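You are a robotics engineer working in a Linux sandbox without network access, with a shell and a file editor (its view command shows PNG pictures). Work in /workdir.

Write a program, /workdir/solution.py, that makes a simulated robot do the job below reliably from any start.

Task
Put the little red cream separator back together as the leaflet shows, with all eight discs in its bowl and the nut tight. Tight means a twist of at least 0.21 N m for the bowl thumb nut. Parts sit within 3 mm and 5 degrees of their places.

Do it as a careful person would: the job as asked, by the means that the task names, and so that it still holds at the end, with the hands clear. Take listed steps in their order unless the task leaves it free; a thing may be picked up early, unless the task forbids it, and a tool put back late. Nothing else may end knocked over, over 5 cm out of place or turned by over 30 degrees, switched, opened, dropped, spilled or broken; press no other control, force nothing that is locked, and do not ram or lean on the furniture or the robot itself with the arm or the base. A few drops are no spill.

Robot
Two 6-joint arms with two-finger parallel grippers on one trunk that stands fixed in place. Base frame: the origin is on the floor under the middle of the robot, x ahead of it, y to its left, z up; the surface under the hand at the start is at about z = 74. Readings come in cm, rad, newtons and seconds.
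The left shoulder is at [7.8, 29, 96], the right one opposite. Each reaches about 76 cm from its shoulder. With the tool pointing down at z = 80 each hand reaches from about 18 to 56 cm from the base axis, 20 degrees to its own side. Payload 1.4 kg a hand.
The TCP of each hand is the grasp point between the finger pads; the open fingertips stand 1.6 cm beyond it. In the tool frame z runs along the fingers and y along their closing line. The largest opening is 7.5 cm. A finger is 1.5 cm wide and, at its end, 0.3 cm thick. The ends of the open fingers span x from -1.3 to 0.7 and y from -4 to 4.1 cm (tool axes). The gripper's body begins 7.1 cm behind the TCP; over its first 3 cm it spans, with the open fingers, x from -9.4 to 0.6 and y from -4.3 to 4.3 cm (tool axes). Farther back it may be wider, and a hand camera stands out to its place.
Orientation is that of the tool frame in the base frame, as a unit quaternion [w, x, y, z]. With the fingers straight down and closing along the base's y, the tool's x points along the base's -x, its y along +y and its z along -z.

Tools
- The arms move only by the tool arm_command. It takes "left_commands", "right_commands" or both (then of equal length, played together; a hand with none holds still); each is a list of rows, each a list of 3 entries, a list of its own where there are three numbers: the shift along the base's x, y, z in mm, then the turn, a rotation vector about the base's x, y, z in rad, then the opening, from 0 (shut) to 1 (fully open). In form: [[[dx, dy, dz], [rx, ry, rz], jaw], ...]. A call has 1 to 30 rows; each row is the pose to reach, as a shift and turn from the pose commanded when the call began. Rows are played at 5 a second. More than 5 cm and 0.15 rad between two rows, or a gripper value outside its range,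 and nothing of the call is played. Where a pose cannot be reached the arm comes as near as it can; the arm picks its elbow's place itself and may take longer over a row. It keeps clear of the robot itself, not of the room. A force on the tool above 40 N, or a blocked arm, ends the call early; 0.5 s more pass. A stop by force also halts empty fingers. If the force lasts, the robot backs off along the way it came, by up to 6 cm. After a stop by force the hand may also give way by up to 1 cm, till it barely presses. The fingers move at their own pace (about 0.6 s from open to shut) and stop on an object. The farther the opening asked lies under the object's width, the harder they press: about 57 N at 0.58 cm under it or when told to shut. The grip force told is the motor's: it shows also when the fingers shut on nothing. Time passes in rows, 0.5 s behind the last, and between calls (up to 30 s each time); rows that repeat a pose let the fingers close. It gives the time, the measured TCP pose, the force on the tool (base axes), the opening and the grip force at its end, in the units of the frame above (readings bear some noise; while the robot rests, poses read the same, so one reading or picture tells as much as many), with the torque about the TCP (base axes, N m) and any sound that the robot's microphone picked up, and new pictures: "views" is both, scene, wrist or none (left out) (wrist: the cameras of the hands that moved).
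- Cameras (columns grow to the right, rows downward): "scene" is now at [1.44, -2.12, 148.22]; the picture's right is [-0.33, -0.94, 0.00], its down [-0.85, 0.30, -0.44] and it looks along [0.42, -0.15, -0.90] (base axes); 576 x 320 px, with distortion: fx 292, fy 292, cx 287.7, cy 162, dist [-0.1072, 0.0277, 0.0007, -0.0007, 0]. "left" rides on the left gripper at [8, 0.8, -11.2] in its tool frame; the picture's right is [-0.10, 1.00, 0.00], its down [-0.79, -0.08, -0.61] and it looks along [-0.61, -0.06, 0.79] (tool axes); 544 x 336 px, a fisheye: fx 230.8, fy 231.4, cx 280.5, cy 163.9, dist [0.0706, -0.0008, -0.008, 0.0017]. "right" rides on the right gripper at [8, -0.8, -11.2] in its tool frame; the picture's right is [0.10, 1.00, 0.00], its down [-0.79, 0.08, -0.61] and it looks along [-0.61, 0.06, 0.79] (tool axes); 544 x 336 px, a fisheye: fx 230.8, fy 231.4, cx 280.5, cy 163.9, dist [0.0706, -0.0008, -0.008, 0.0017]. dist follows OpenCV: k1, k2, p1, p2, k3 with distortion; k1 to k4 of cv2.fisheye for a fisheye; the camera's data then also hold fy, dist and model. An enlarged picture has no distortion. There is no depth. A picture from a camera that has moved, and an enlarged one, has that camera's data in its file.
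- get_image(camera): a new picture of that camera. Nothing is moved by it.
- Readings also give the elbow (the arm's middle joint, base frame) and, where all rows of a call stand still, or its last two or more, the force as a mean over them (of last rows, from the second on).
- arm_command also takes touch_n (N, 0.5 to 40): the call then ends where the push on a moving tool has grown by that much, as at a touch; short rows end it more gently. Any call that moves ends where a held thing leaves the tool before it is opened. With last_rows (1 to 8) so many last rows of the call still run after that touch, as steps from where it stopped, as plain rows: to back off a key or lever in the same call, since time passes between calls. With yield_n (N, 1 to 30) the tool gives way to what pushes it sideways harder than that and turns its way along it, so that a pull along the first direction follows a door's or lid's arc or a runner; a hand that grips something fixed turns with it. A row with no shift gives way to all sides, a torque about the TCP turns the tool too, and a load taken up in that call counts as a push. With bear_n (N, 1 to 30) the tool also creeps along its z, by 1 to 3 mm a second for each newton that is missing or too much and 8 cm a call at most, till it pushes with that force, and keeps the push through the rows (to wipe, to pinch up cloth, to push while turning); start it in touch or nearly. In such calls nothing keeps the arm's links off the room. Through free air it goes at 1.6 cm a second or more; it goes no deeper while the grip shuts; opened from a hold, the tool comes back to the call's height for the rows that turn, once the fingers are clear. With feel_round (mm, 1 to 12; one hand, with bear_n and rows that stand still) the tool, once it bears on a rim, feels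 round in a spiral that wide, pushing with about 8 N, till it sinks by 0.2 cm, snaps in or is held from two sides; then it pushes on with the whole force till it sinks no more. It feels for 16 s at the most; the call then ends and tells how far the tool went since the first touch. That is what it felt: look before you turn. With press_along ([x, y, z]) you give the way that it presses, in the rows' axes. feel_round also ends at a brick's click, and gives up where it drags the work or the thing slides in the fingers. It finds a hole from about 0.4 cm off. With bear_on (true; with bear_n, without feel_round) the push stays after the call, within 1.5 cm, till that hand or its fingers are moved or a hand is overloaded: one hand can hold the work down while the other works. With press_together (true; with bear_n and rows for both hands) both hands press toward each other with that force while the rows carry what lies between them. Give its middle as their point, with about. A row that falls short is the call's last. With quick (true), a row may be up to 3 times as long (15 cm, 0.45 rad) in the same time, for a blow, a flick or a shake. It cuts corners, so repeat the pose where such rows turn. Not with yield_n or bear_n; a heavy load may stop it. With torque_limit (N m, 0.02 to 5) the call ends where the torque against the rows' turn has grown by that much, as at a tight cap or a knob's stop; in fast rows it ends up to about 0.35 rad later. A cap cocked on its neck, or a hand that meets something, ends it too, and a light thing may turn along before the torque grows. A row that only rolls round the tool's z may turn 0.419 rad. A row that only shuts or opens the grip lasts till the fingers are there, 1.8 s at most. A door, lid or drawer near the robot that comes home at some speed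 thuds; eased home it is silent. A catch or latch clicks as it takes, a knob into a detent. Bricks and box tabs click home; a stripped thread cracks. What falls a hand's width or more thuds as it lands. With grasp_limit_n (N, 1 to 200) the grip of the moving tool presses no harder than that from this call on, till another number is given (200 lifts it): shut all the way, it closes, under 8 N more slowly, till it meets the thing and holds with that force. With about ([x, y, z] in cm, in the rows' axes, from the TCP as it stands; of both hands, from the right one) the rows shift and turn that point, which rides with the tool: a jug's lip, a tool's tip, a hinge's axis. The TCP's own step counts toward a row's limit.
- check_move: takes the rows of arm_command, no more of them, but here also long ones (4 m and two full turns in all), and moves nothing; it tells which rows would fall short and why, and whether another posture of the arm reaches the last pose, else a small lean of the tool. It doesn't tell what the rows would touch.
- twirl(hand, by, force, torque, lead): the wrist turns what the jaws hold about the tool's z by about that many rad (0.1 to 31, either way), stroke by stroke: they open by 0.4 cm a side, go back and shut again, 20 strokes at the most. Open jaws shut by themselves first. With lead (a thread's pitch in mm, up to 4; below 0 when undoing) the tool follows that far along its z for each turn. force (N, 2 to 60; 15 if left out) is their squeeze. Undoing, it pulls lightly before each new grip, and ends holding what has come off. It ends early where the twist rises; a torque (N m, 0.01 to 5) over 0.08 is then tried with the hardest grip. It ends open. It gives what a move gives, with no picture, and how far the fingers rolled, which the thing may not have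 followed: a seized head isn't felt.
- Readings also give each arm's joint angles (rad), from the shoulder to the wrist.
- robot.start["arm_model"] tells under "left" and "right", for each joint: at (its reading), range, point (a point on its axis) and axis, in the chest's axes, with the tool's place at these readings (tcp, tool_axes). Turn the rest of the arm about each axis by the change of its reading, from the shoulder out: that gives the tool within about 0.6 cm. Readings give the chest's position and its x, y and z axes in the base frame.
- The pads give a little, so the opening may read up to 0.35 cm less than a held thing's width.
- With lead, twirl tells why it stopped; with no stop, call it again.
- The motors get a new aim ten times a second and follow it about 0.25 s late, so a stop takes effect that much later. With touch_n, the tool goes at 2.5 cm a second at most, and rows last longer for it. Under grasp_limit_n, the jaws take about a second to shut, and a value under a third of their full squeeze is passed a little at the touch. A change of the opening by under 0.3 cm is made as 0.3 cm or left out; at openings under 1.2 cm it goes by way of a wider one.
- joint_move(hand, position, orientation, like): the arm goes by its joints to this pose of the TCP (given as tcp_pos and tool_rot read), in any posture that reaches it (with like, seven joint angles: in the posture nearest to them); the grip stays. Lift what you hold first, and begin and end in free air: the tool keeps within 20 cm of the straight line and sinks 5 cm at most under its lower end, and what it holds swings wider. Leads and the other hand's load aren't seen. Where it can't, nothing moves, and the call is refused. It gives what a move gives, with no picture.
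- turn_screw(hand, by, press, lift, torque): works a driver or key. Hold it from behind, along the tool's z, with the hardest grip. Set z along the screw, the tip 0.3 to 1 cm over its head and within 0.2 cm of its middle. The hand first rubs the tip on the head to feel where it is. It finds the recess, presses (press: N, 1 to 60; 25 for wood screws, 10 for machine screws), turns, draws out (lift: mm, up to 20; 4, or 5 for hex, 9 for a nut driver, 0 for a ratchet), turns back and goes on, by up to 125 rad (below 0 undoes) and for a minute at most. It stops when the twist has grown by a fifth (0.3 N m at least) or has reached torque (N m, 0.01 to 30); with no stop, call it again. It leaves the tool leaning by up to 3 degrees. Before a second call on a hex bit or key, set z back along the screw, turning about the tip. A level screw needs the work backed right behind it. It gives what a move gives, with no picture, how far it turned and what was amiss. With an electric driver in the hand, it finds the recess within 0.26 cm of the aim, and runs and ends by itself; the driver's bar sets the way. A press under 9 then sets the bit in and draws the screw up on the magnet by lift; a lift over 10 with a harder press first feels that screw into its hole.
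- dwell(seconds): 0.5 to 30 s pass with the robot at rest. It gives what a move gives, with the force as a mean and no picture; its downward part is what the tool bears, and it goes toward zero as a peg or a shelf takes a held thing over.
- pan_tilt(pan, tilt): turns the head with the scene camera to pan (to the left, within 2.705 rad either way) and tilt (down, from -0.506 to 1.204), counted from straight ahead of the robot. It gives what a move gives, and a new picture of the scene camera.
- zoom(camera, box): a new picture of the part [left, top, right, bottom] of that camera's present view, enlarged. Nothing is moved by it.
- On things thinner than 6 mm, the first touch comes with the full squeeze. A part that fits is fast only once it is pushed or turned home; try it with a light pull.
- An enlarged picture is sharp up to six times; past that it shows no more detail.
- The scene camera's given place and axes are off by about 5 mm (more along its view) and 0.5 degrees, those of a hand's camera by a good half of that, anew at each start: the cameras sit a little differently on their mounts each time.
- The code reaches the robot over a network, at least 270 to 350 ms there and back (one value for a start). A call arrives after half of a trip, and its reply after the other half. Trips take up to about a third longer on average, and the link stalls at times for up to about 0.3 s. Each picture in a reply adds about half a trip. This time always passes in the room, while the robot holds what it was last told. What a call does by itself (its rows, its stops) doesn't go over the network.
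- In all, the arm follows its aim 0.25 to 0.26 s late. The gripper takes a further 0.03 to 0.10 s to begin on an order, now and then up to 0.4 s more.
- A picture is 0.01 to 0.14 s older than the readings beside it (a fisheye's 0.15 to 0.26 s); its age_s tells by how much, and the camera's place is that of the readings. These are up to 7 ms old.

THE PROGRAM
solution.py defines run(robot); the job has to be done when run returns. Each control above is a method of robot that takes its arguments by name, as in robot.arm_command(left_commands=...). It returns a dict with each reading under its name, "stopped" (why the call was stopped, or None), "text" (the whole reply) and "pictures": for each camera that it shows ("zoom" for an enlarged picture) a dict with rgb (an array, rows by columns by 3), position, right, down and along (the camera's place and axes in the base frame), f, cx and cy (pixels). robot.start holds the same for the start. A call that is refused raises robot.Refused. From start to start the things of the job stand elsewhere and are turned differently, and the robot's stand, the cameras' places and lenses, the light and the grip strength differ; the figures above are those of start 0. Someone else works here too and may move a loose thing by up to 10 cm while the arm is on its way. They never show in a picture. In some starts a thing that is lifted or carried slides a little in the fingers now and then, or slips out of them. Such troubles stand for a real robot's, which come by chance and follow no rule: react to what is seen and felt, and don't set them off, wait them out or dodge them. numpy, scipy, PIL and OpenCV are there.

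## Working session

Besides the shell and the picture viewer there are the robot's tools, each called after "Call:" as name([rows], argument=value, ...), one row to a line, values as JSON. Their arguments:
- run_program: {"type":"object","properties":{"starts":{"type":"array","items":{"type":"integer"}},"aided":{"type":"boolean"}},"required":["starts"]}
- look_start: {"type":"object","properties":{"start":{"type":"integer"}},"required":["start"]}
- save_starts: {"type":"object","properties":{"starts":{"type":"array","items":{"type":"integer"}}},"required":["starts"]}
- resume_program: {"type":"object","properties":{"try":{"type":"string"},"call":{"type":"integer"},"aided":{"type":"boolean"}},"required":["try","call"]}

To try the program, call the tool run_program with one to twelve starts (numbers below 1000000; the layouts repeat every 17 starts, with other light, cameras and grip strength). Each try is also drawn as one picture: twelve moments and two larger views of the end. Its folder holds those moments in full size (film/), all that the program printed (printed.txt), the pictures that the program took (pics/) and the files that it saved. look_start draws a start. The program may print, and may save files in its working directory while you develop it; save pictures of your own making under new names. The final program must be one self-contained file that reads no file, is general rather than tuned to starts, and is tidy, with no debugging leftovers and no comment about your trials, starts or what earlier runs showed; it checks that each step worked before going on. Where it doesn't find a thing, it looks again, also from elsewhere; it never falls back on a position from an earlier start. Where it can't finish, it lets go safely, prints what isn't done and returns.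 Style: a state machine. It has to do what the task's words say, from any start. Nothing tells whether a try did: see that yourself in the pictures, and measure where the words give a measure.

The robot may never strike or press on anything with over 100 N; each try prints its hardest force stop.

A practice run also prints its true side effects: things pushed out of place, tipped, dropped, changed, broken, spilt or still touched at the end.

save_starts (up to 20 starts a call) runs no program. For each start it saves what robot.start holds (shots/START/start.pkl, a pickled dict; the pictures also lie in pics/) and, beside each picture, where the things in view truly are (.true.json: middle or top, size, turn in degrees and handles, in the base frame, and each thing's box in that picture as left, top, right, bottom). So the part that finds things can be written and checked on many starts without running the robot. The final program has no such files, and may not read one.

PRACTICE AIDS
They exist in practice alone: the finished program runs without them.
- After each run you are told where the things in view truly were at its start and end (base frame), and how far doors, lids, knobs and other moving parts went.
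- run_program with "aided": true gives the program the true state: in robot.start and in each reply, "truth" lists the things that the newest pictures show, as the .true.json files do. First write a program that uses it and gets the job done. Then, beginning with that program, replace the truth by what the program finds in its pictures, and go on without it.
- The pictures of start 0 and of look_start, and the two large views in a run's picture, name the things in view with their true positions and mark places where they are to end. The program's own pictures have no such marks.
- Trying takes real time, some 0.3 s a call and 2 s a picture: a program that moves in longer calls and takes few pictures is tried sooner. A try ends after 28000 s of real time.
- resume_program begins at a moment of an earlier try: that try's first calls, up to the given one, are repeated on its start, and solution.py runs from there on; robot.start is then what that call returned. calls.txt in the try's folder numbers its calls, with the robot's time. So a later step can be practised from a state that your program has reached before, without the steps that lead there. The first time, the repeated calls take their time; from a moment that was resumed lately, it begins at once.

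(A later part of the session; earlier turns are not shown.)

```bash
cd /workdir; cat dev/src/a_geometry.py dev/src/b_vision.py
```

```text
"""Puts the little cream separator together as its leaflet shows.

All parts are solids of revolution.  Their outlines are fitted to the edges in the pictures: the
scene camera maps the table, and the hand cameras calibrate the arms, measure each part before it
is gripped, while it is held and after it is seated.  Lengths are in cm, poses are 4 x 4 matrices
in the base frame.
"""
import contextlib
import itertools
from dataclasses import dataclass, replace

import cv2
import numpy as np
from scipy.spatial import ConvexHull
from scipy.spatial.transform import Rotation

DEG = np.pi / 180
TURN = 2 * np.pi
UP = np.array([0.0, 0.0, 1.0])


# ---------------------------------------------------------------- rigid motions

def pose(position=(0, 0, 0), rotation=np.eye(3)):
    T = np.zeros(np.broadcast_shapes(np.shape(position)[:-1], np.shape(rotation)[:-2]) + (4, 4))
    T[..., :3, :3], T[..., :3, 3], T[..., 3, 3] = rotation, position, 1
    return T


def turn(vector):
    return Rotation.from_rotvec(vector).as_matrix()


def rotation_vector(R):
    return Rotation.from_matrix(R).as_rotvec()


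def orthonormal(axes):
    """The rotation whose columns come nearest to the three axes."""
    u, _, v = np.linalg.svd(np.array(axes, float).T)
    return u @ v


def inverse(T):
    return np.linalg.inv(T)


def apply(T, points):
    return np.asarray(points) @ T[:3, :3].T + T[:3, 3]


def apply_all(poses, points):
    """Each of an array of poses applied to all the points."""
    return points @ poses[:, :3, :3].transpose(0, 2, 1) + poses[:, None, :3, 3]


def raised(T, height):
    """The pose moved straight up."""
    return pose(UP * height) @ T


def backed(tool, distance):
    """The tool's pose drawn back along its fingers."""
    return tool @ pose(UP * -distance)


def spin(angle):
    return pose(rotation=turn(np.multiply.outer(angle, UP)))


def motion(twist, pivot):
    """The rigid motion that turns about the pivot by twist[3:] and then shifts by twist[:3]."""
    R = turn(twist[3:])
    return pose(pivot + twist[:3] - pivot @ R.T, R)


def twist_of(D, pivot):
    return np.r_[apply(D, pivot) - pivot, rotation_vector(D[:3, :3])]


def twist_to(T, goal):
    """Shift and turn that lead from one pose to another."""
    return twist_of(goal @ inverse(T), T[:3, 3])


def sizes(twist):
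    """The level shift, the upright shift and the turn of a twist."""
    return np.array([np.linalg.norm(twist[:2]), abs(twist[2]), np.linalg.norm(twist[3:])])


def level_distance(a, b):
    return np.linalg.norm((a - b)[..., :2], axis=-1)


def unit(v):
    return v / (np.linalg.norm(v, axis=-1, keepdims=True) + 1e-12)


def wrap(angle):
    return (angle + np.pi) % (2 * np.pi) - np.pi


def swing(a, b):
    """The smallest rotation that takes direction a to direction b."""
    axis = np.cross(a, b)
    return turn(unit(axis) * np.arctan2(np.linalg.norm(axis), a @ b))


def angle_between(a, b):
    return np.arctan2(np.linalg.norm(np.cross(a, b)), a @ b)


def yaw_of(T):
    return np.arctan2(T[1, 0] - T[0, 1], T[0, 0] + T[1, 1])


def carried(offset):
    """Turns a twist about one point into the same twist about the point at this offset from it."""
    matrix = np.eye(6)
    matrix[:3, 3:] = np.cross(np.eye(3), offset).T
    return matrix


def spread(shift, angle, axes=None):
    """Covariance of a twist from its standard deviations, given along the axes."""
    sigma = np.r_[np.broadcast_to(shift, 3), np.broadcast_to(angle, 3)]
    frame = np.kron(np.eye(2), np.eye(3) if axes is None else axes)
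    return frame @ np.diag(sigma ** 2) @ frame.T


# ---------------------------------------------------------------- shapes

class Lathe:
    """A solid of revolution about z.  Its profile runs counter-clockwise in the (r, z) plane."""

    def __init__(self, profile, smooth=()):
        self.start = np.array(profile, float)
        self.end = np.roll(self.start, -1, 0)
        self.length = np.linalg.norm(self.end - self.start, axis=1)
        self.along = unit(self.end - self.start)
        self.normal = self.along[:, ::-1] * [1, -1]
        self.radius, self.height = self.start.max(0)
        self.middle = UP * self.height / 2
        corners = unit(self.normal + np.roll(self.normal, 1, 0))
        circles = []
        for i, (corner, outward) in enumerate(zip(self.start, corners)):
            if corner[0] > 0 and i not in smooth:
                count = int(np.clip(corner[0] * 24, 24, 96))
                angles = (np.arange(count) + 0.5) * 2 * np.pi / count
                circles.append((self.revolve(corner, angles), self.revolve((1, 0), angles + np.pi / 2),
                                self.revolve(outward, angles)))
        self.circles = [np.concatenate(column) for column in zip(*circles)]

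    @staticmethod
    def revolve(rz, angle):
        r, z = np.asarray(rz, float).T
        return np.stack(np.broadcast_arrays(r * np.cos(angle), r * np.sin(angle), z), -1)

    def outline(self, eye):
        """Points and tangents of the creases and silhouettes that are seen from the eye."""
        pieces = [self.circles]
        distance, azimuth = np.hypot(eye[0], eye[1]) + 1e-9, np.arctan2(eye[1], eye[0])
        for start, along, normal, length in zip(self.start, self.along, self.normal, self.length):
            if normal[0] < 0.05 or length < 0.25:
                continue
            cosine = (normal[0] * start[0] + normal[1] * (start[1] - eye[2])) / (normal[0] * distance)
            if abs(cosine) < 0.98:
                count = int(length / 0.2)
                rz = start + np.outer((np.arange(count) + 0.5) * length / count, along)
                for side in (-1, 1):
                    angles = np.full(count, azimuth + side * np.arccos(cosine))
                    pieces.append([self.revolve(v, angles) for v in (rz, along, normal)])
        points, tangents, outward = [np.concatenate(column) for column in zip(*pieces)]
        seen = ~self.hides(points + 0.012 * outward, eye)
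        return points[seen], tangents[seen]

    def surface(self, eye):
        """Points spread evenly over the faces that are seen from the eye."""
        area = np.cumsum(self.length * (self.start[:, 0] + self.end[:, 0]))
        k = np.arange(240)
        face = np.searchsorted(area, (k + 0.5) / len(k) * area[-1])
        rz = self.start[face] + (self.end - self.start)[face] * (0.25 + 0.5 * (k * 0.7549 % 1))[:, None]
        points = self.revolve(rz + 0.012 * self.normal[face], k * 2.39996)
        return points[~self.hides(points, eye)]

    def hides(self, points, eye):
        """Tells for each point whether the solid lies between it and the eye."""
        ray = eye - points
        z, dz = points[:, 2:], ray[:, 2:] + 1e-9
        pp, pd, dd = [(a[:, :2] * b[:, :2]).sum(1, keepdims=True)
                      for a, b in ((points, points), (points, ray), (ray, ray))]
        low, high = np.minimum(self.start, self.end), np.maximum(self.start, self.end)
        flat = low[:, 1] == high[:, 1]
        t = (low[flat, 1] - z) / dz
        r2 = pp + 2 * t * pd + t * t * dd
        hit = ((t > 0) & (t < 1) & (r2 >= low[flat, 0] ** 2) & (r2 <= high[flat, 0] ** 2)).any(1)
        cone = ~flat & (high[:, 0] > 0)
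        slope = self.along[cone, 0] / self.along[cone, 1]
        r, dr = self.start[cone, 0] + slope * (z - self.start[cone, 1]), slope * dz
        a, b = dd - dr * dr + 1e-12, pd - r * dr
        square = b * b - a * (pp - r * r)
        root = np.sqrt(np.maximum(square, 0))
        for t in ((root - b) / a, (-root - b) / a):
            level = z + t * dz
            hit |= ((square > 0) & (t > 0) & (t < 1) & (level >= low[cone, 1]) & (level <= high[cone, 1])).any(1)
        return hit

    def distance(self, points):
        """Distance of the points from the solid, negative inside; only a lower bound where it is large."""
        rz = np.stack([np.hypot(points[..., 0], points[..., 1]), points[..., 2]], -1)
        distance = np.maximum(rz[..., 0] - self.radius, np.abs(rz[..., 1] - self.height / 2) - self.height / 2)
        near = distance < 6
        faces = self.start[:, 0] + self.end[:, 0] > 0
        way, along, length = rz[near][:, None] - self.start[faces], self.along[faces], self.length[faces]
        gaps = np.linalg.norm(way - np.clip((way * along).sum(2), 0, length)[..., None] * along, axis=2)
        level = (way[..., 1] > 0) != (way[..., 1] > length * along[:, 1])
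        crossings = level & ((way * self.normal[faces]).sum(2) * along[:, 1] < 0)
        distance[near] = gaps.min(1) * (1 - 2 * (crossings.sum(1) % 2))
        return distance


class Wire:
    """Straight edges that hide nothing."""

    def __init__(self, corners, step=0.6):
        points, tangents = [], []
        for a, b in zip(np.array(corners[:-1], float), np.array(corners[1:], float)):
            count = max(1, int(np.linalg.norm(b - a) / step))
            points.append(a + np.outer((np.arange(count) + 0.5) / count, b - a))
            tangents.append(np.tile(unit(b - a), (count, 1)))
        self.points, self.tangents = np.concatenate(points), np.concatenate(tangents)

    def outline(self, eye):
        return self.points, self.tangents

    def hides(self, points, eye):
        return np.zeros(len(points), bool)

    def distance(self, points):
        return np.full(points.shape[:-1], np.inf)


class Block:
    """A convex solid without an outline."""

    def __init__(self, corners, margin=0.0):
        self.planes = ConvexHull(corners).equations - [0, 0, 0, margin]

    def hides(self, points, eye):
        height = points @ self.planes[:, :3].T + self.planes[:, 3]
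        rate = (eye - points) @ self.planes[:, :3].T + 1e-12
        t = -height / rate
        return np.where(rate < 0, t, 0).max(1).clip(0) < np.where(rate > 0, t, 1).min(1).clip(None, 1)

    def distance(self, points):
        return (points @ self.planes[:, :3].T + self.planes[:, 3]).max(-1)


class Body:
    """Shapes that are fixed to each other, at a pose."""

    def __init__(self, pieces, T):
        self.pieces, self.T = pieces, T

    @property
    def position(self):
        return self.T[:3, 3]

    @property
    def axis(self):
        return self.T[:3, 2]

    @property
    def lean(self):
        return angle_between(self.axis, UP)

    @property
    def top(self):
        return self.points()[:, 2].max()

    @property
    def bottom(self):
        return self.points()[:, 2].min()

    def points(self):
        """Points round the body's creases."""
        return np.concatenate([apply(frame, shape.circles[0][::5]) for shape, frame, _ in self.placed()
                               if isinstance(shape, Lathe)])

    @property
    def middle(self):
        shape, offset = self.pieces[0]
        return apply(self.T @ offset, shape.middle)

    def placed(self):
        for shape, offset in self.pieces:
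            frame = self.T @ offset
            yield shape, frame, inverse(frame)

    def outline(self, eye):
        points, tangents = [], []
        for k, (shape, frame, back) in enumerate(self.placed()):
            p, t = shape.outline(apply(back, eye))
            p, t = apply(frame, p), t @ frame[:3, :3].T
            seen = ~Body(self.pieces[:k] + self.pieces[k + 1:], self.T).hides(p, eye)
            points.append(p[seen])
            tangents.append(t[seen])
        return np.concatenate(points), np.concatenate(tangents)

    def surface(self, eye):
        shape, frame, back = next(self.placed())
        return apply(frame, shape.surface(apply(back, eye)))

    def hides(self, points, eye):
        hit = np.zeros(len(points), bool)
        for shape, _, back in self.placed():
            local, origin = apply(back, points), apply(back, eye)
            near = np.ones(len(points), bool)
            if isinstance(shape, Lathe):
                miss = np.linalg.norm(np.cross(shape.middle - origin, unit(local - origin)), axis=1)
                near = miss < np.hypot(shape.radius, shape.height / 2)
            if near.any():
                hit[near] |= shape.hides(local[near], origin)
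        return hit

    def distance(self, points):
        return np.min([shape.distance(apply(back, points)) for shape, _, back in self.placed()], 0)

    def distance_from_above(self, points):
        """Like distance, but the space under the body's widest level counts as taken."""
        rim = self.points()
        reach = level_distance(rim, self.position)
        return self.distance(np.maximum(points, [-np.inf, -np.inf, rim[reach > reach.max() - 0.3, 2].mean()]))


def solid(shape):
    return [(shape, np.eye(4))]


# ---------------------------------------------------------------- pictures

def camera_pose(data):
    return pose(data["position"], orthonormal([data["right"], data["down"], data["along"]]))


class Picture:
    """An image with its camera; T holds the camera's right, down and viewing axes."""

    def __init__(self, data):
        self.T = camera_pose(data)
        self.focal = np.array([data["f"], data.get("fy", data["f"])])
        self.centre = np.array([data["cx"], data["cy"]])
        self.lens, self.k = data.get("model"), data.get("dist")
        self.rgb = np.asarray(data["rgb"])[..., :3]
        self.size = np.array(self.rgb.shape[1::-1])
        self.tone = cv2.GaussianBlur(16 * np.sqrt(self.rgb.astype(np.float32) + 8), (0, 0), 0.8)
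        self.grain = 3 + 3 * float(np.median(np.linalg.norm(self.tone[::4, 1::4] - self.tone[::4, :-1:4], axis=-1)))
        self.maps = {}

    @property
    def eye(self):
        return self.T[:3, 3]

    def project(self, points):
        local = (np.asarray(points) - self.eye) @ self.T[:3, :3]
        k = self.k
        if self.lens == "fisheye":
            r = np.linalg.norm(local[..., :2], axis=-1, keepdims=True) + 1e-9
            t = np.arctan2(r, local[..., 2:])
            plane = local[..., :2] / r * t * (1 + k[0] * t ** 2 + k[1] * t ** 4 + k[2] * t ** 6 + k[3] * t ** 8)
        else:
            plane = local[..., :2] / np.maximum(local[..., 2:], 1e-3)
            if self.lens is not None:
                r2 = np.minimum((plane ** 2).sum(-1, keepdims=True), 3)
                skew = np.array([k[3], k[2]])
                plane = plane * (1 + k[0] * r2 + k[1] * r2 ** 2 + 2 * (plane @ skew)[..., None]) + r2 * skew
        return plane * self.focal + self.centre

    def shows(self, pixels, margin=3):
        return ((pixels > margin) & (pixels < self.size - 1 - margin)).all(-1)

    def sample(self, pixels, image=None):
        flat = pixels.reshape(-1, 2).astype(np.float32)
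        grid = np.resize(flat, (len(flat) // 1024 + 1, 1024, 2))
        values = cv2.remap(self.tone if image is None else image, grid, None, cv2.INTER_LINEAR,
                           borderMode=cv2.BORDER_REPLICATE)
        return values.reshape(-1, 3)[:len(flat)].reshape(*pixels.shape[:-1], 3)

    def coloured(self, pixels, colour):
        """Tells which pixels have the colour."""
        if colour not in self.maps:
            smooth = cv2.blur(self.rgb, (2, 2)).astype(np.float32)
            self.maps[colour] = np.pad(COLOURS[colour](*smooth.transpose(2, 0, 1)), 1)
        at = np.clip(pixels + 1.5, 0, self.size + 1).astype(int)
        return self.maps[colour][at[..., 1], at[..., 0]]

    def trace(self, points, tangents):
        """Pixels of outline points and the outline's normals there."""
        pixels = self.project(points)
        return pixels, unit(self.project(points + 0.01 * tangents) - pixels)[:, ::-1] * [-1, 1]

    def edges(self, pixels, normals, reach):
        """Offset along each normal to the likeliest edge within reach, and its strength (0 to 1)."""
        offsets = np.arange(-reach - 1, reach + 1.01, 0.5)
        line = pixels[:, None] + offsets[:, None] * normals[:, None]
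        aside = 1.5 * normals[:, None, ::-1] * [1, -1]
        left, middle, right = self.sample(np.stack([line - aside, line, line + aside]))
        mean = (left + middle + right) / 3
        across = np.linalg.norm(mean[:, 2:] - mean[:, :-2], axis=-1)
        along = np.linalg.norm(right - left, axis=-1)[:, 2:-2] / 3
        before, here, after = across[:, :-2], across[:, 1:-1], across[:, 2:]
        sharp = np.maximum(here - 1.5 * along, 0) * (here >= before) * (here > after)
        strength = sharp ** 2 / (sharp ** 2 + self.grain ** 2)
        best = np.arange(len(pixels)), (strength * np.exp(-(offsets[2:-2] / reach) ** 2)).argmax(1)
        bend = np.minimum(before[best] - 2 * here[best] + after[best], -1e-6)
        fine = np.clip(0.25 * (before[best] - after[best]) / bend, -0.5, 0.5)
        return offsets[2:-2][best[1]] + fine, strength[best] * self.shows(pixels)

    def evidence(self, pixels, normals, blur):
        """How much more than its surroundings the picture has of edges with these normals."""
        if blur not in self.maps:
            gx, gy = [cv2.Sobel(self.tone, cv2.CV_32F, *order) / 8 for order in ((1, 0), (0, 1))]
            xx, yy, xy = [(a * b).sum(2) for a, b in ((gx, gx), (gy, gy), (gx, gy))]
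            energy = xx + yy + 1e-6
            strength, cos2, sin2 = energy / (energy + self.grain ** 2), (xx - yy) / energy, 2 * xy / energy
            layers = []
            for angle in np.arange(8) * np.pi / 4:
                fit = np.square(np.square(0.5 + 0.5 * (cos2 * float(np.cos(angle)) + sin2 * float(np.sin(angle)))))
                layer = cv2.GaussianBlur(strength * fit, (0, 0), blur)
                layers.append(layer - cv2.blur(layer, (int(10 * blur) | 1,) * 2))
            self.maps[blur] = np.pad(np.stack(layers), ((0, 0), (1, 1), (1, 1)))
        direction = np.round(np.arctan2(normals[..., 1], normals[..., 0]) * 8 / np.pi).astype(int) % 8
        at = np.clip(pixels + 1.5, 0, self.size + 1).astype(int)
        return self.maps[blur][direction, at[..., 1], at[..., 0]]


# ---------------------------------------------------------------- fitting outlines

@dataclass
class Fit:
    twist: np.ndarray     # lays the bodies on what the picture shows
    info: np.ndarray      # information that the picture gives about the twist
    support: float        # share of the visible outline that lies on edges
    count: int            # visible outline points


def visible_outline(picture, bodies, screens, margin=3):
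    points, tangents = [np.zeros((0, 3))], [np.zeros((0, 3))]
    for body in bodies:
        p, t = body.outline(picture.eye)
        seen = picture.shows(picture.project(p), margin) & ((p - picture.eye) @ picture.T[:3, 2] > 1)
        p, t = p[seen], t[seen]
        for other in itertools.chain(bodies, screens):
            if other is not body and len(p):
                seen = ~other.hides(p + 0.03 * unit(picture.eye - p), picture.eye)
                p, t = p[seen], t[seen]
        points.append(p)
        tangents.append(t)
    return np.concatenate(points), np.concatenate(tangents)


def evenly(picture, points, tangents, count):
    """Pixels and normals of about so many outline points; where they crowd in the picture, they count once."""
    pixels, normals = picture.trace(points, tangents)
    cell = max(np.ptp(pixels, axis=0).max() / 30, 2.5)
    single = np.sort(np.unique((pixels // cell) @ [1, 4096], return_index=True)[1])
    single = single[::max(1, len(single) // count)]
    return pixels[single], normals[single]


def coverage(picture, body, screens):
    """The share of the body's outline that lies on edges, lessened if that is so on some sides only."""
    pixels, normals = evenly(picture, *visible_outline(picture, [body], screens), 400)
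    offset, strength = picture.edges(pixels, normals, 2)
    agreement = strength * np.exp(-0.5 * (offset / 0.9) ** 2)
    x, y = np.linalg.svd(pixels - pixels.mean(0), full_matrices=False)[0].T
    sides = np.round(np.arctan2(y, x) * 8 / TURN) % 8
    shares = [agreement[sides == side].mean() for side in np.unique(sides)]
    return float(np.mean(shares) - np.std(shares) ** 2 * 2)


def displaced(bodies, move):
    return [Body(body.pieces, move @ body.T) for body in bodies]


def pixel_rates(picture, points, pivot):
    """Derivative of the pixels by a twist about the pivot: points by 2 by 6."""
    here = picture.project(points)
    shift = np.stack([picture.project(points + 1e-3 * axis) - here for axis in np.eye(3)], -1) * 1e3
    return np.concatenate([shift, np.cross((points - pivot)[:, None], shift)], -1)


def snap(picture, outline, pivot, prior, twist, reaches):
    """Draws an outline, given at twist zero, onto the edges.  prior: information about the twist."""
    points, tangents = outline
    noise = 1.0 + len(points) / 100
    info = np.zeros((6, 6))
    for reach in reaches:
        move = motion(twist, pivot)
        moved = apply(move, points)
        pixels, normals = picture.trace(moved, tangents @ move[:3, :3].T)
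        offset, strength = picture.edges(pixels, normals, reach)
        rates = np.einsum("ni,nij->nj", normals, pixel_rates(picture, moved, pivot + twist[:3]))
        step, scale = np.zeros(6), max(0.8, reach / 2.5)
        for _ in range(4):
            weighted = rates.T * (strength / (1 + ((offset - rates @ step) / scale) ** 2) ** 2 / noise)
            info = weighted @ rates
            step = np.linalg.solve(info + prior, weighted @ offset - prior @ twist)
        twist = twist + step
    agreement = strength * np.exp(-0.5 * ((offset - rates @ step) / 0.9) ** 2)
    return twist, info, float(agreement.mean())


def guesses(picture, outline, pivot, covariance, count):
    """Twists within the covariance at which the outline falls on many edges, best first."""
    thin = max(1, len(outline[0]) // 300)
    points, tangents = outline[0][::thin], outline[1][::thin]
    rates = pixel_rates(picture, points, pivot)
    root = np.linalg.cholesky(covariance)
    values, vectors = np.linalg.eigh(np.einsum("nia,nib->ab", rates @ root, rates @ root) / len(points))
    blur = 2.0 if values[-1] < 20 ** 2 else 3.0
    ranges = [np.arange(-n, n + 1) * 1.4 * blur / sigma for sigma in np.sqrt(values[-4:] + 1e-9)
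              for n in [min(int(2.7 * sigma / (1.4 * blur)), 30)]]
    grid = np.stack(np.meshgrid(*ranges), -1).reshape(-1, 4)
    grid = grid[np.argsort((grid ** 2).sum(1))[:30000]]
    grid = grid[(grid ** 2).sum(1) < 3.2 ** 2]
    twists = grid @ (root @ vectors[:, -4:]).T
    pixels, normals = picture.trace(points, tangents)
    scores = np.concatenate([picture.evidence(pixels + np.einsum("nij,kj->kni", rates, chunk), normals, blur).mean(1)
                             for chunk in np.array_split(twists, len(twists) // 2000 + 1)])
    scores = scores * (1 - 0.015 * (grid ** 2).sum(1))
    chosen = []
    while len(chosen) < count and scores.max() > -np.inf:
        best = scores.argmax()
        chosen.append(twists[best])
        scores[(grid - grid[best]) ** 2 @ values[-4:] < (2.5 * blur) ** 2] = -np.inf
    return chosen


def match(picture, bodies, screens, pivot, covariance, tries=3):
    """Fits the bodies as one rigid group to the picture.  The screens hide them and stay put."""
    prior = np.linalg.inv(covariance)
    outline = visible_outline(picture, bodies, screens)
    if len(outline[0]) < 20:
        return Fit(np.zeros(6), np.zeros((6, 6)), 0.0, 0)
    coarse = [part[::max(1, len(part) // 400)] for part in outline]
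    starts = guesses(picture, outline, pivot, covariance, tries) if tries else [np.zeros(6)]
    results = [snap(picture, coarse, pivot, prior, start, (7, 5, 4, 3, 2)) for start in starts]
    twist = max(results, key=lambda r: r[2] - 0.002 * r[0] @ prior @ r[0])[0]
    move = motion(twist, pivot)
    points, tangents = visible_outline(picture, displaced(bodies, move), screens)
    if len(points) < 20:
        return Fit(np.zeros(6), np.zeros((6, 6)), 0.0, 0)
    outline = apply(inverse(move), points), tangents @ move[:3, :3]
    twist, info, support = snap(picture, outline, pivot, prior, twist, (3, 2, 2))
    return Fit(twist, info, support, len(points))


def search(picture, kind, guess, reach, count, rough=0.0):
    """Scores and likely poses of a part, best first: the guess, shifted level by up to reach (x, y).

    rough: by how much the guess's outline may differ from the part's.
    """
    distance = np.linalg.norm(guess[:3, 3] - picture.eye)
    blur = max(2, int(np.ceil(rough * picture.focal[0] / distance)))
    tile, cells = distance / 7, int(np.ceil(picture.focal[0] / 7 / (1.75 * blur)))
    steps = (np.arange(cells) + 0.5) * tile / cells - tile / 2
    offsets = np.stack(np.meshgrid(steps, steps, 0), -1).reshape(-1, 3)
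    places, scores = [np.zeros((0, 3))], [np.zeros(0)]
    for x, y in itertools.product(*[np.arange(-r + tile / 2, r + tile / 2, tile) for r in reach]):
        body = Body(solid(kind.shape), pose((x, y, 0)) @ guess)
        if not picture.shows(picture.project(body.middle), -picture.focal[0] / 14):
            continue
        surface = body.surface(picture.eye)
        shifts = picture.project(body.middle + offsets[:, None]) - picture.project(body.middle)
        share = picture.coloured(picture.project(surface[::max(1, len(surface) // 24)]) + shifts, kind.colour).mean(1)
        likely = share > 0.4
        if likely.any():
            pixels, normals = evenly(picture, *body.outline(picture.eye), 70)
            places.append(body.position + offsets[likely])
            scores.append(picture.evidence(pixels + shifts[likely], normals, blur).mean(1) * share[likely] * blur)
    places, scores = np.concatenate(places), np.concatenate(scores)
    best = []
    while len(best) < count and len(scores) and scores.max() > 0.04:
        place = places[scores.argmax()]
        best.append((scores.max(), pose(place, guess[:3, :3])))
        scores[np.linalg.norm(places - place, axis=1) < 0.7 * kind.shape.radius] = 0
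    return best


# ---------------------------------------------------------------- what is known, and how well

class Belief:
    """One Kalman filter over the errors of all its members: arms, scene camera and parts.

    A measured quantity is given as rates: for each member, its derivative by that member's error.
    """

    def __init__(self):
        self.slots, self.covariance = {}, np.zeros((0, 0))

    def matrix(self, rates):
        matrix = np.zeros((len(next(iter(rates.values()))), len(self.covariance)))
        for member, block in rates.items():
            matrix[:, self.slots[member]] = block
        return matrix

    def uncertainty(self, rates):
        matrix = self.matrix(rates)
        return matrix @ self.covariance @ matrix.T

    def renew(self, member, noise, rates=None):
        """From now on the member's error is this quantity plus noise."""
        if member not in self.slots:
            self.slots[member] = slice(len(self.covariance), len(self.covariance) + len(noise))
            self.covariance = np.pad(self.covariance, (0, len(noise)))
        slot = self.slots[member]
        change = np.eye(len(self.covariance))
        change[slot] = self.matrix(rates) if rates else 0
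        self.covariance = change @ self.covariance @ change.T
        self.covariance[slot, slot] += noise

    def loosen(self, member, noise):
        self.covariance[self.slots[member], self.slots[member]] += noise

    def update(self, rates, prior, fit):
        """Takes in a fit that was made with this prior: the quantity's uncertainty plus the fit's own noise."""
        gain = self.covariance @ self.matrix(rates).T @ np.linalg.inv(prior)
        self.covariance -= gain @ (prior - np.linalg.inv(np.linalg.inv(prior) + fit.info)) @ gain.T
        self.covariance = (self.covariance + self.covariance.T) / 2
        step = gain @ fit.twist
        for member, slot in self.slots.items():
            member.correct(step[slot])
```

```bash
cd /workdir; cat dev/dbg.py dev/x11.py dev/mock.py dev/lay.py dev/build.sh; cat /tmp/t48.out
```

```text
# ---- dev harness
import pickle, time, zlib, base64, traceback, io
np.set_printoptions(precision=2,suppress=True,linewidth=200)
class Counter:
    def __init__(s,robot,n=0): s._r=robot; s.n=n; s.start=robot.start; s.Refused=robot.Refused; s.clock=0
    def __getattr__(s,name):
        f=getattr(s._r,name)
        def g(**k):
            r=f(**k); REC.append((s.n+1,name,k,{a:b for a,b in r.items() if a!='pictures'})); s.n+=1; s.clock=r.get('clock',s.clock); s.truth=r.get('truth')
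            if 'sound' in r.get('text','').lower() or 'heard' in r.get('text','').lower(): LOG.append(f"   [{s.n}] SOUND "+' | '.join(l for l in r['text'].split('\n') if 'sound' in l.lower() or 'heard' in l.lower())[:200])
            if r.get('stopped') and 'by as much as was asked' not in r['stopped']: LOG.append(f"   [{s.n}] STOP "+str(r['stopped'])[:200])
            return r
        return g
LOG=[]; REC=[]
def fmt(x):
    if isinstance(x,Fit): return 'fit(%.2f/%d %s %s)'%(x.support,x.count,x.twist[:3].round(2),(x.twist[3:]/DEG).round(1))
    if isinstance(x,np.ndarray) and x.shape==(6,): return '%s %s'%(x[:3].round(2),(x[3:]/DEG).round(1))
    if isinstance(x,(list,tuple)): return ' '.join(fmt(y) for y in x)
    if isinstance(x,float): return '%.2f'%x
    return str(x)
TRUE_NAME={'thumb nut':'nut','float':'float','tank':'tank','plug':'plug'}
def truth_text(job,truth,what):
    if not truth or job.part is None: return ''
    if isinstance(truth,dict): truth=sum([v if isinstance(v,list) else [v] for v in truth.values()],[])
    if job.part.kind is NUT and not job.load: return ' '+' '.join('%s%s t%s y%s'%(t['name'][5:],np.array(t['centre']),t.get('tilt'),t.get('yaw')) for t in truth if isinstance(t,dict) and t.get('name') in('bowl base','bowl hood'))
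    body=job.held if job.load else job.part; name=job.part.kind.name
    c=[t for t in truth if isinstance(t,dict) and TRUE_NAME.get(name,name) in t.get('name','') and 'centre' in t and (name!='float' or 'chamber' not in t['name'])]
    if not c: return ''
    t=min(c,key=lambda t:np.linalg.norm(np.array(t['centre'])-body.middle))
    return ' T%s t%s y%s'%((np.array(t['centre'])-body.middle).round(2),t.get('tilt'),t.get('yaw'))+(' z%s'%t.get('foot_top_z') if what=='verify' else '')
def note(job,*what):
    n=job.robot.n; items=[]; tail=''
    for x in what:
        if isinstance(x,Picture):
            a=x.source if isinstance(x.source,Arm) else None
            d=dict(rgb=x.rgb,T=x.T.copy(),f=x.focal,c=x.centre,lens=x.lens,k=x.k,what=what[0],parts=[(p.kind.name,p.T.copy(),p.holder is not None) for p in job.world.parts],held=(job.part.kind.name,job.held.T) if job.load else None,tool=a.tool if a else None,width=a.width if a else None)
            d['rgb']=cv2.imencode('.png',x.rgb)[1].tobytes(); d['truth']=job.robot.__dict__.get('truth')
            pickle.dump(d,open(f'p{n:04d}.pkl','wb')); tail=truth_text(job,d['truth'],what[0])
        else: items.append(fmt(x))
    a=job.arm
    if a is not None and what[0] in('descend','closed','lifted','inserted','twist'): items.append('F%s g%.0f'%(np.array(a.reply[a.side+'_force']).round(0),a.reply.get(a.side+'_grip_force',0))+(' L'+fmt(a.lead) if what[0]=='lifted' and job.part.kind is TANK else ''))
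    LOG.append(f"  [{n} {job.robot.clock:.0f}s] "+' '.join(items)+tail)
Job.note=note
def statics():
    S={'k'+k.name:k for k in KINDS}; S.update({'p'+k.name:k.pieces for k in KINDS}); S.update({'s%d'%i:s for i,s in enumerate(STEPS)}); S.update(LEAFLET=LEAFLET,PEG=PEG,BARS=BARS,SOCKET=SOCKET,ringshape=RING.shape)
    S.update({'c'+n:v for n,v in globals().items() if isinstance(v,type) and n in('Job','World','Belief','Head','Arm','Part','Body','Plan','Kinematics','Calibration','Picture','Grip')}); return S
def freeze(job):
    S={id(v):k for k,v in statics().items()}; S[id(job.robot)]='robot'
    class P(pickle.Pickler):
        def persistent_id(s,o):
            if isinstance(o,Picture): return 'view' if o is job.world.head.view else 'none'
            if isinstance(o,np.ndarray) and o.dtype==np.uint8 and o.ndim==3: return 'img%d,%d'%o.shape[:2]
            return S.get(id(o))
    b=io.BytesIO(); v=job.world.head.view; pickle.dump(None if v is None else dict(position=v.T[:3,3],right=v.T[:3,0],down=v.T[:3,1],along=v.T[:3,2],f=v.focal[0],fy=v.focal[1],cx=v.centre[0],cy=v.centre[1],model=v.lens,dist=v.k),b); P(b).dump(job); return zlib.compress(b.getvalue())
def thaw(blob,robot):
    b=io.BytesIO(zlib.decompress(blob)); v=pickle.load(b); S=statics(); S['robot']=robot; S['none']=None
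    if v: S['view']=Picture({**v,'rgb':np.zeros((320,576,3),np.uint8)})
    class U(pickle.Unpickler):
        def persistent_load(s,k): return np.zeros((*map(int,k[3:].split(',')),3),np.uint8) if k.startswith('img') else S[k]
    job=U(b).load()
    if v: S['view'].source=job.world.head
    return job
_route=route
def route(world,arm,goal,load=None):
    legs=_route(world,arm,goal,load); tips=np.vstack([finger_points(arm.width)]+([load.points()] if load else [])); j=arm.trajectory(legs) if DEEP else None
    if DEEP:
        T=arm.calibration.true_poses(j,0.0); g=np.minimum(hand_clearance(world,arm,T,arm.width),clearance(world,apply_all(T,tips)))
        if g.min()<min(g[0],g[-1],1.5)-.4: LOG.append('   ROUTE gap %.1f (ends %.1f %.1f)'%(g.min(),g[0],g[-1]))
    return legs
CAP=11800; RESUME=None; STOP_AT=None; HOOK=None; DEEP=True
def last_look(job):
    if not job.robot.start.get('truth'): return
    for tilt in (.38,.5,.7):
        p=job.world.stand.position; r=job.robot.pan_tilt(pan=float(np.arctan2(p[1],p[0])),tilt=tilt); t=r.get('truth') or []
        if isinstance(t,dict): t=sum([v if isinstance(v,list) else [v] for v in t.values()],[])
        LOG.append('END '+'; '.join('%s %s t%s y%s'%(x['name'],x['centre'],x.get('tilt'),x.get('yaw')) for x in t if isinstance(x,dict) and 'centre' in x and ('disc' not in x['name'] or level_distance(np.array(x['centre']),p)>1)))
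def run(robot):
    if RESUME:
        n,name,blob=RESUME; robot=Counter(robot,n); job=thaw(base64.b64decode(blob),robot); state=getattr(job,name)
    else:
        robot=Counter(robot); job=Job(robot); state=job.survey
    t0=time.time(); end='done'
    try:
        if HOOK: state=HOOK(job,state)
        while state:
            name=state.__name__; k=len(STEPS)-len(job.steps)
            if name in('choose','insert','tighten','release','verify','grasp','align','aim','brace','reach_nut','screw','recover','back_off','look_around'): open(f's{robot.n:04d}_{k}-{name}.bin','wb').write(freeze(job))
            if time.time()-t0>CAP: end='TIMECAP'; break
            if name=='choose' and STOP_AT is not None and k>=STOP_AT: end='stopped'; break
            if name=='approach' and job.plan: LOG.append(f"== step {k} {job.step.kind.name} {job.arm.side} cost {job.plan.cost:.1f}{'' if job.plan.to_seat else ' RELAY'} tilt {angle_between(job.plan.hold[:3,2],-UP)/DEG:.0f} at {job.part.position}")
            elif name not in('choose','grasp','lift','carry','align','aim','insert','release','verify','next_step'): LOG.append('-> '+name)
            try: state=state()
            except Slipped: state=job.recover
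            except (Blocked,robot.Refused) as e:
                state=job.back_off if job.steps else None
                LOG.append('   BLOCKED '+repr(e)[:200]+' '+traceback.format_exc().split(', in ')[-1].split()[0]+(' lead '+fmt(twist_to(job.arm.read,job.arm.commanded))+' | '.join(l for l in job.arm.reply['text'].split('\n') if 'reach' in l)[:200] if job.arm else ''))
            except Failure as f: end='FAILURE '+str(f); LOG.append(end); state=job.give_up(f)
            open('log.txt','w').write('\n'.join(LOG)+'\n')
        last_look(job)
    except Exception: end='CRASH '+traceback.format_exc()[-700:]
    pickle.dump((({a:b for a,b in robot.start.items() if a!='pictures'}),REC),open('rec.pkl','wb'))
    LOG.append(end); open('log.txt','w').write('\n'.join(LOG)+'\n')
    print(end,'| step',len(STEPS)-len(job.steps),'setbacks',sum('setback' in l for l in LOG),'real %.0f s'%(time.time()-t0))
def where(job):
    t=job.robot.start['truth']
    if isinstance(t,dict): t=sum([v if isinstance(v,list) else [v] for v in t.values()],[])
    c=np.array([x for x in t if 'stand' in x['name']][0]['centre'][:2])
    S={0:(41,-10),1:(50,-.7),2:(45,-10.4),3:(40,-17.5),4:(46,-10),7:(46,-20),8:(40.5,-15),9:(41,-20),13:(45,-5),14:(51,-15),16:(51,-5)}
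    return min(S,key=lambda k:np.linalg.norm(c-S[k]))
DROPS={0:[9],1:[1],2:[10,16],3:[15],4:[14],7:[11],8:[9,17],9:[12],13:[13]}; SHIFT={4:5}
SKIP={1:1,9:2,10:1,11:2,12:1,16:1}
def HOOK(job,state):
    L=where(job); LOG.append(f'layout {L}'); drops=list(DROPS.get(L,[])); done=[]; real=Job.carry; give_up=Job.give_up; shift=[SHIFT.get(L)]
    def carry(self):
        k=len(STEPS)-len(self.steps); arm=self.arm
        if k==shift[0]:
            shift[0]=None; LOG.append('INJECT tower shift')
            for p in self.world.tower: p.T=pose((3,-6,0))@p.T
        if k not in drops or not self.plan.to_seat: return real(self)
        drops.remove(k); done.append(k)
        legs=route(self.world,arm,self.seat_for(self.plan.target,self.clear_height())@inverse(self.load.T),self.load)
        poses=arm.kinematics.forward(arm.trajectory(legs))[0]; poses=motion(arm.lead,poses[:,:3,3])@poses
        far=level_distance(poses[:,:3,3],poses[0,:3,3]); n=min(int(np.argmax(far>2.0)),25); P=list(poses[:n+3])
        rows=[[(10*t[:3]).tolist(),t[3:].tolist(),0.0 if i<n-2 else min((arm.width+1.5)/7.5,1)] for i,T in enumerate(P) for t in [twist_to(arm.commanded,T)]]
        arm.take_readings(self.robot.arm_command(**{arm.side+'_commands':rows})); arm.commanded=P[-1]; arm.set_opening(0,2)
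        LOG.append(f'INJECT drop at {self.held.position} width {arm.width}')
        raise Slipped
    def skip(self,reason):
        k=len(STEPS)-len(self.steps); steps=self.steps; give_up(self,reason); last_look(self)
        if k in done and k in SKIP:
            LOG.append('SKIP'); del self.steps[:SKIP[k]]; self.setbacks,self.failed_plans,self.grip_higher,self.turned,self.load=0,[],0.0,None,None; self.world.doubts=[]
            return self.choose
    Job.carry=carry; Job.give_up=skip
    return state
# offline dry run: ideal arms, vision stubbed; catches crashes, row limits and tells the robot time
import os,sys
exec(open('/workdir/dev/lay.py').read())
class Refused(Exception): pass
class Mock:
    Refused=Refused
    def __init__(s,job):
        s.job=job; s.start=job.robot.start; s.clock=0; s.cmd={a.side:a.read.copy() for a in job.world.arms}; s.w={'left':7.5,'right':7.5}; s.pics=0; s.turn=0
    def reply(s,stopped=None):
        r=dict(clock=s.clock,stopped=stopped,text='',pictures={})
        for k,T in s.cmd.items():
            x,y,z,w=Rotation.from_matrix(T[:3,:3]).as_quat(); r.update({k+'_tcp_pos':T[:3,3].tolist(),k+'_tool_rot':[w,x,y,z],k+'_width':s.w[k],k+'_force':[0,0,0],k+'_wrist_torque':[0,0,0]})
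        return r
    def arm_command(s,left_commands=None,right_commands=None,**o):
        stopped=None
        for k,rows in(('left',left_commands),('right',right_commands)):
            if not rows: continue
            assert len(rows)<=30
            P=[s.cmd[k]]+[motion(np.r_[np.array(a)/10,b],s.cmd[k][:3,3])@s.cmd[k] for a,b,_ in rows]
            for a,b in zip(P,P[1:]):
                t=twist_to(a,b); assert np.linalg.norm(t[:3])<5 and np.linalg.norm(t[3:])<.15,t
            arm=[a for a in s.job.world.arms if a.side==k][0]; m=arm.kinematics.solve(np.array(P))[1].min()
            if m<-.01: LOG.append('   MARGIN %.2f'%m)
            if 'torque_limit' in o:
                s.turn+=sum(np.linalg.norm(twist_to(a,b)[3:]) for a,b in zip(P,P[1:]))
                if s.turn>45: stopped='torque'; P=P[:2]
            s.cmd[k]=P[-1]; j=rows[-1][2]*7.5; s.w[k]=j if j>0 else 5.7 if s.job.step.kind is NUT and abs(P[-1][2,2])<.3 else s.job.grip.width-.1; s.clock+=.2*len(rows)+.9
        return s.reply(stopped)
    def pic(s,camera):
        s.pics+=1; s.clock+=.5; a=[a for a in s.job.world.arms if a.side==camera][0]; T=s.cmd[camera]@a.told_mount
        return dict(rgb=np.zeros((544,544,3),np.uint8),position=T[:3,3],right=T[:3,0],down=T[:3,1],along=T[:3,2],f=400,cx=272,cy=272)
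    def zoom(s,camera,box): return {**s.reply(),'pictures':{'zoom':s.pic(camera)}}
    def get_image(s,camera): return {**s.reply(),'pictures':{camera:s.pic(camera)}}
    def dwell(s,seconds): s.clock+=seconds; return s.reply()
def match(picture,bodies,screens,pivot,covariance,tries=3):
    t=np.zeros(6); b=bodies[0]
    if getattr(b,'kind',None) is NUT and JOB[0].turned: t[2]=JOB[0].seat(-min(JOB[0].turned/TURN*.11,.8))[2,3]-b.position[2]
    return Fit(t,np.eye(6)*100,.7,300)
JOB=[None]
def dry(i):
    LOG.clear(); job=layout(i); del job.take_over; w=job.world; JOB[0]=job
    for a in w.arms: a.commanded=a.read.copy()
    for p in w.parts: w.belief.renew(p,spread(.1,.01))
    r=Counter(Mock(job)); job.robot=r
    for a in w.arms: a.robot=r
    state=job.choose; t=time.process_time(); end='ok'
    try:
        while state:
            if state.__name__=='approach': LOG.append(f"== {job.step.kind.name} {job.arm.side} cost {job.plan.cost:.1f}{'' if job.plan.to_seat else ' RELAY'} tilt {angle_between(job.plan.hold[:3,2],-UP)/DEG:.0f}")
            state=state()
    except Exception: end=traceback.format_exc()[-900:]
    open(f'log{i}.txt','w').write('\n'.join(LOG))
    return f'{i} {end} clock {r.clock:.0f} calls {r.n} pics {r._r.pics} cpu {time.process_time()-t:.0f} '+' '.join(l.strip() for l in LOG if 'RELAY' in l or 'MARGIN' in l or 'stroke' in l or 'brace ' in l or 'setback' in l or 'ROUTE' in l)
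if __name__=='__main__':
    os.makedirs('/tmp/mock',exist_ok=True); os.chdir('/tmp/mock')
    import multiprocessing as mp
    for r in mp.Pool(2).map(dry,[int(a) for a in sys.argv[1:]] or range(17)): print(r)
import json,pickle,glob,sys
exec(open('/workdir/dev/core.py').read()); exec(open('/workdir/dev/dbg.py').read())
K={k.name:k for k in KINDS}; K['separator stand']=STAND
def snapshot(f):
    class R: start=None; n=0; clock=0
    return thaw(open(f,'rb').read(),R())
REL={BASE:[(8.5,13)],RING:[(9,21.5)],DIVIDER:[(1.2,21.5)],DISC:[(x,y) for x in(-14,-6.5) for y in(13.5,21.5,29.5,37.5)],SKIM_SPOUT:[(-12.5,-15)],CREAM_SPOUT:[(-.5,-15)],FLOAT:[(10,-13)],PLUG:[(9.5,-22)],NUT:[(1.2,36.5)],HOOD:[(7.5,39)],CHAMBER:[(-15,-37)],TANK:[(4,-37)]}
def layout(i):
    d={}
    for c in ['scene','left','right']:
        for t in json.load(open(f'/workdir/shots/{i}/pics/000_{c}.true.json'))['things']: d[t['name']]=t
    class R: start=pickle.load(open(f'/workdir/shots/{i}/start.pkl','rb')); n=0; clock=0
    job=Job(R); w=job.world; st=d['separator stand']; S=pose((*st['centre'][:2],MAT))@spin((st['yaw']+90)*DEG)
    w.parts=[Part(STAND,S@spin(np.pi))]; w.stand.seated=True; w.leaflet=Body(LEAFLET,w.stand.T)
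    for k,ps in REL.items():
        for p in ps:
            T=S@pose((*p,k.rest))@spin(-90*DEG)
            if k in(HOOD,CHAMBER,TANK,BASE) and k.name in d: T[:2,3]=d[k.name]['centre'][:2]
            w.parts.append(Part(k,T))
            if k.holder: w.put_in_holder(w.parts[-1])
    for a in w.arms: a.calibrated=True; a.take_pose(a.parked())
    job.take_over=lambda a:setattr(job,'arm',a)
    return job
#!/bin/bash
# usage: dev/build.sh [extra files appended]
cd /workdir; cat dev/src/*.py > dev/core.py; cat dev/core.py "$@" > solution.py; python3 -m py_compile solution.py
028_start34 choose 17s []
028_start35 choose 48s []
```

```bash
cd /workdir; cat dev/ed.py; cat /tmp/t48.out; cat dev/t48.py; cat dev/t40.py
```

```text
def sub(f,a,b,n=1):
    import glob
    p=glob.glob('/workdir/dev/src/'+f+'*')[0]; s=open(p).read(); assert s.count(a)==n,(f,a,s.count(a)); open(p,'w').write(s.replace(a,b))
028_start34 choose 17s []
028_start35 choose 48s []
028_start36 choose 191s []
028_start37 choose 178s []
028_start38 choose 17s []
028_start41 choose 38s []
028_start42 choose 12s []
028_start43 choose 40s []
028_start45 choose 12s []
028_start47 choose 11s []
028_start48 choose 41s []
# replay the survey on recorded pictures and compare with the map of that run
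exec(open('/workdir/dev/t44.py').read().split("CASES=")[0])
import os
def load(f):
    d=json.load(open(f[:-4]+'.json')); d['rgb']=cv2.imread(f)[:,:,::-1].copy(); return d
def replay(run):
    D='/workdir/runs/'+run; F=sorted(glob.glob(D+'/pics/*.png')); F=[f for f in F if not os.path.basename(f).startswith('000')]
    old=snapshot(sorted(glob.glob(D+'/s*choose.bin'))[0]); it=iter(F)
    class R:
        start=pickle.load(open('/workdir/shots/0/start.pkl','rb')); n=0; clock=0
        pan_tilt=staticmethod(lambda **k:{'pictures':{'scene':load(next(it))}}); zoom=staticmethod(lambda **k:{'pictures':{'zoom':load(next(it))}})
    job=Job(R)
    for a in job.world.arms: a.move=lambda *a,**k:None
    t=time.process_time(); s=job.survey(); bad=[]
    for q in old.world.parts:
        c=min(job.world.of_kind(q.kind),key=lambda o:np.linalg.norm(o.middle-q.middle),default=None)
        if c is None or np.linalg.norm(c.middle-q.middle)>.3 or angle_between(c.axis,q.axis)>.05: bad.append((q.kind.name,q.middle.round(1),round(angle_between(q.axis,UP)/DEG),c and c.middle.round(1),c and round(angle_between(c.axis,UP)/DEG)))
    return f'{run} {s.__name__} {time.process_time()-t:.0f}s {bad}'
if __name__=='__main__':
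    import multiprocessing as mp
    for r in mp.Pool(2).imap(replay,[os.path.basename(d) for d in sorted(glob.glob('/workdir/runs/028_*'))]): print(r,flush=True)
exec(open('/workdir/dev/lay.py').read())
def f(i):
    job=layout(i); w=job.world; out=[]
    while job.steps:
        st=job.choose()
        p=job.plan; out.append('%s%s%d/%.0f'%(job.step.kind.name.split()[-1][:2],p.arm.side[0].upper(),round(angle_between(p.hold[:3,2],-UP)/DEG),p.cost))
        w.take_out(job.part); job.part.T=job.seat(); w.parts.append(job.part); job.next_step()
    return '%2d %s '%(i,w.stand.position[:2].round())+' '.join(out)
if __name__=='__main__':
    import multiprocessing as mp
    for r in mp.Pool(2).map(f,[0,1,2,3,4,6,8,9,13,14,16]): print(r)
```

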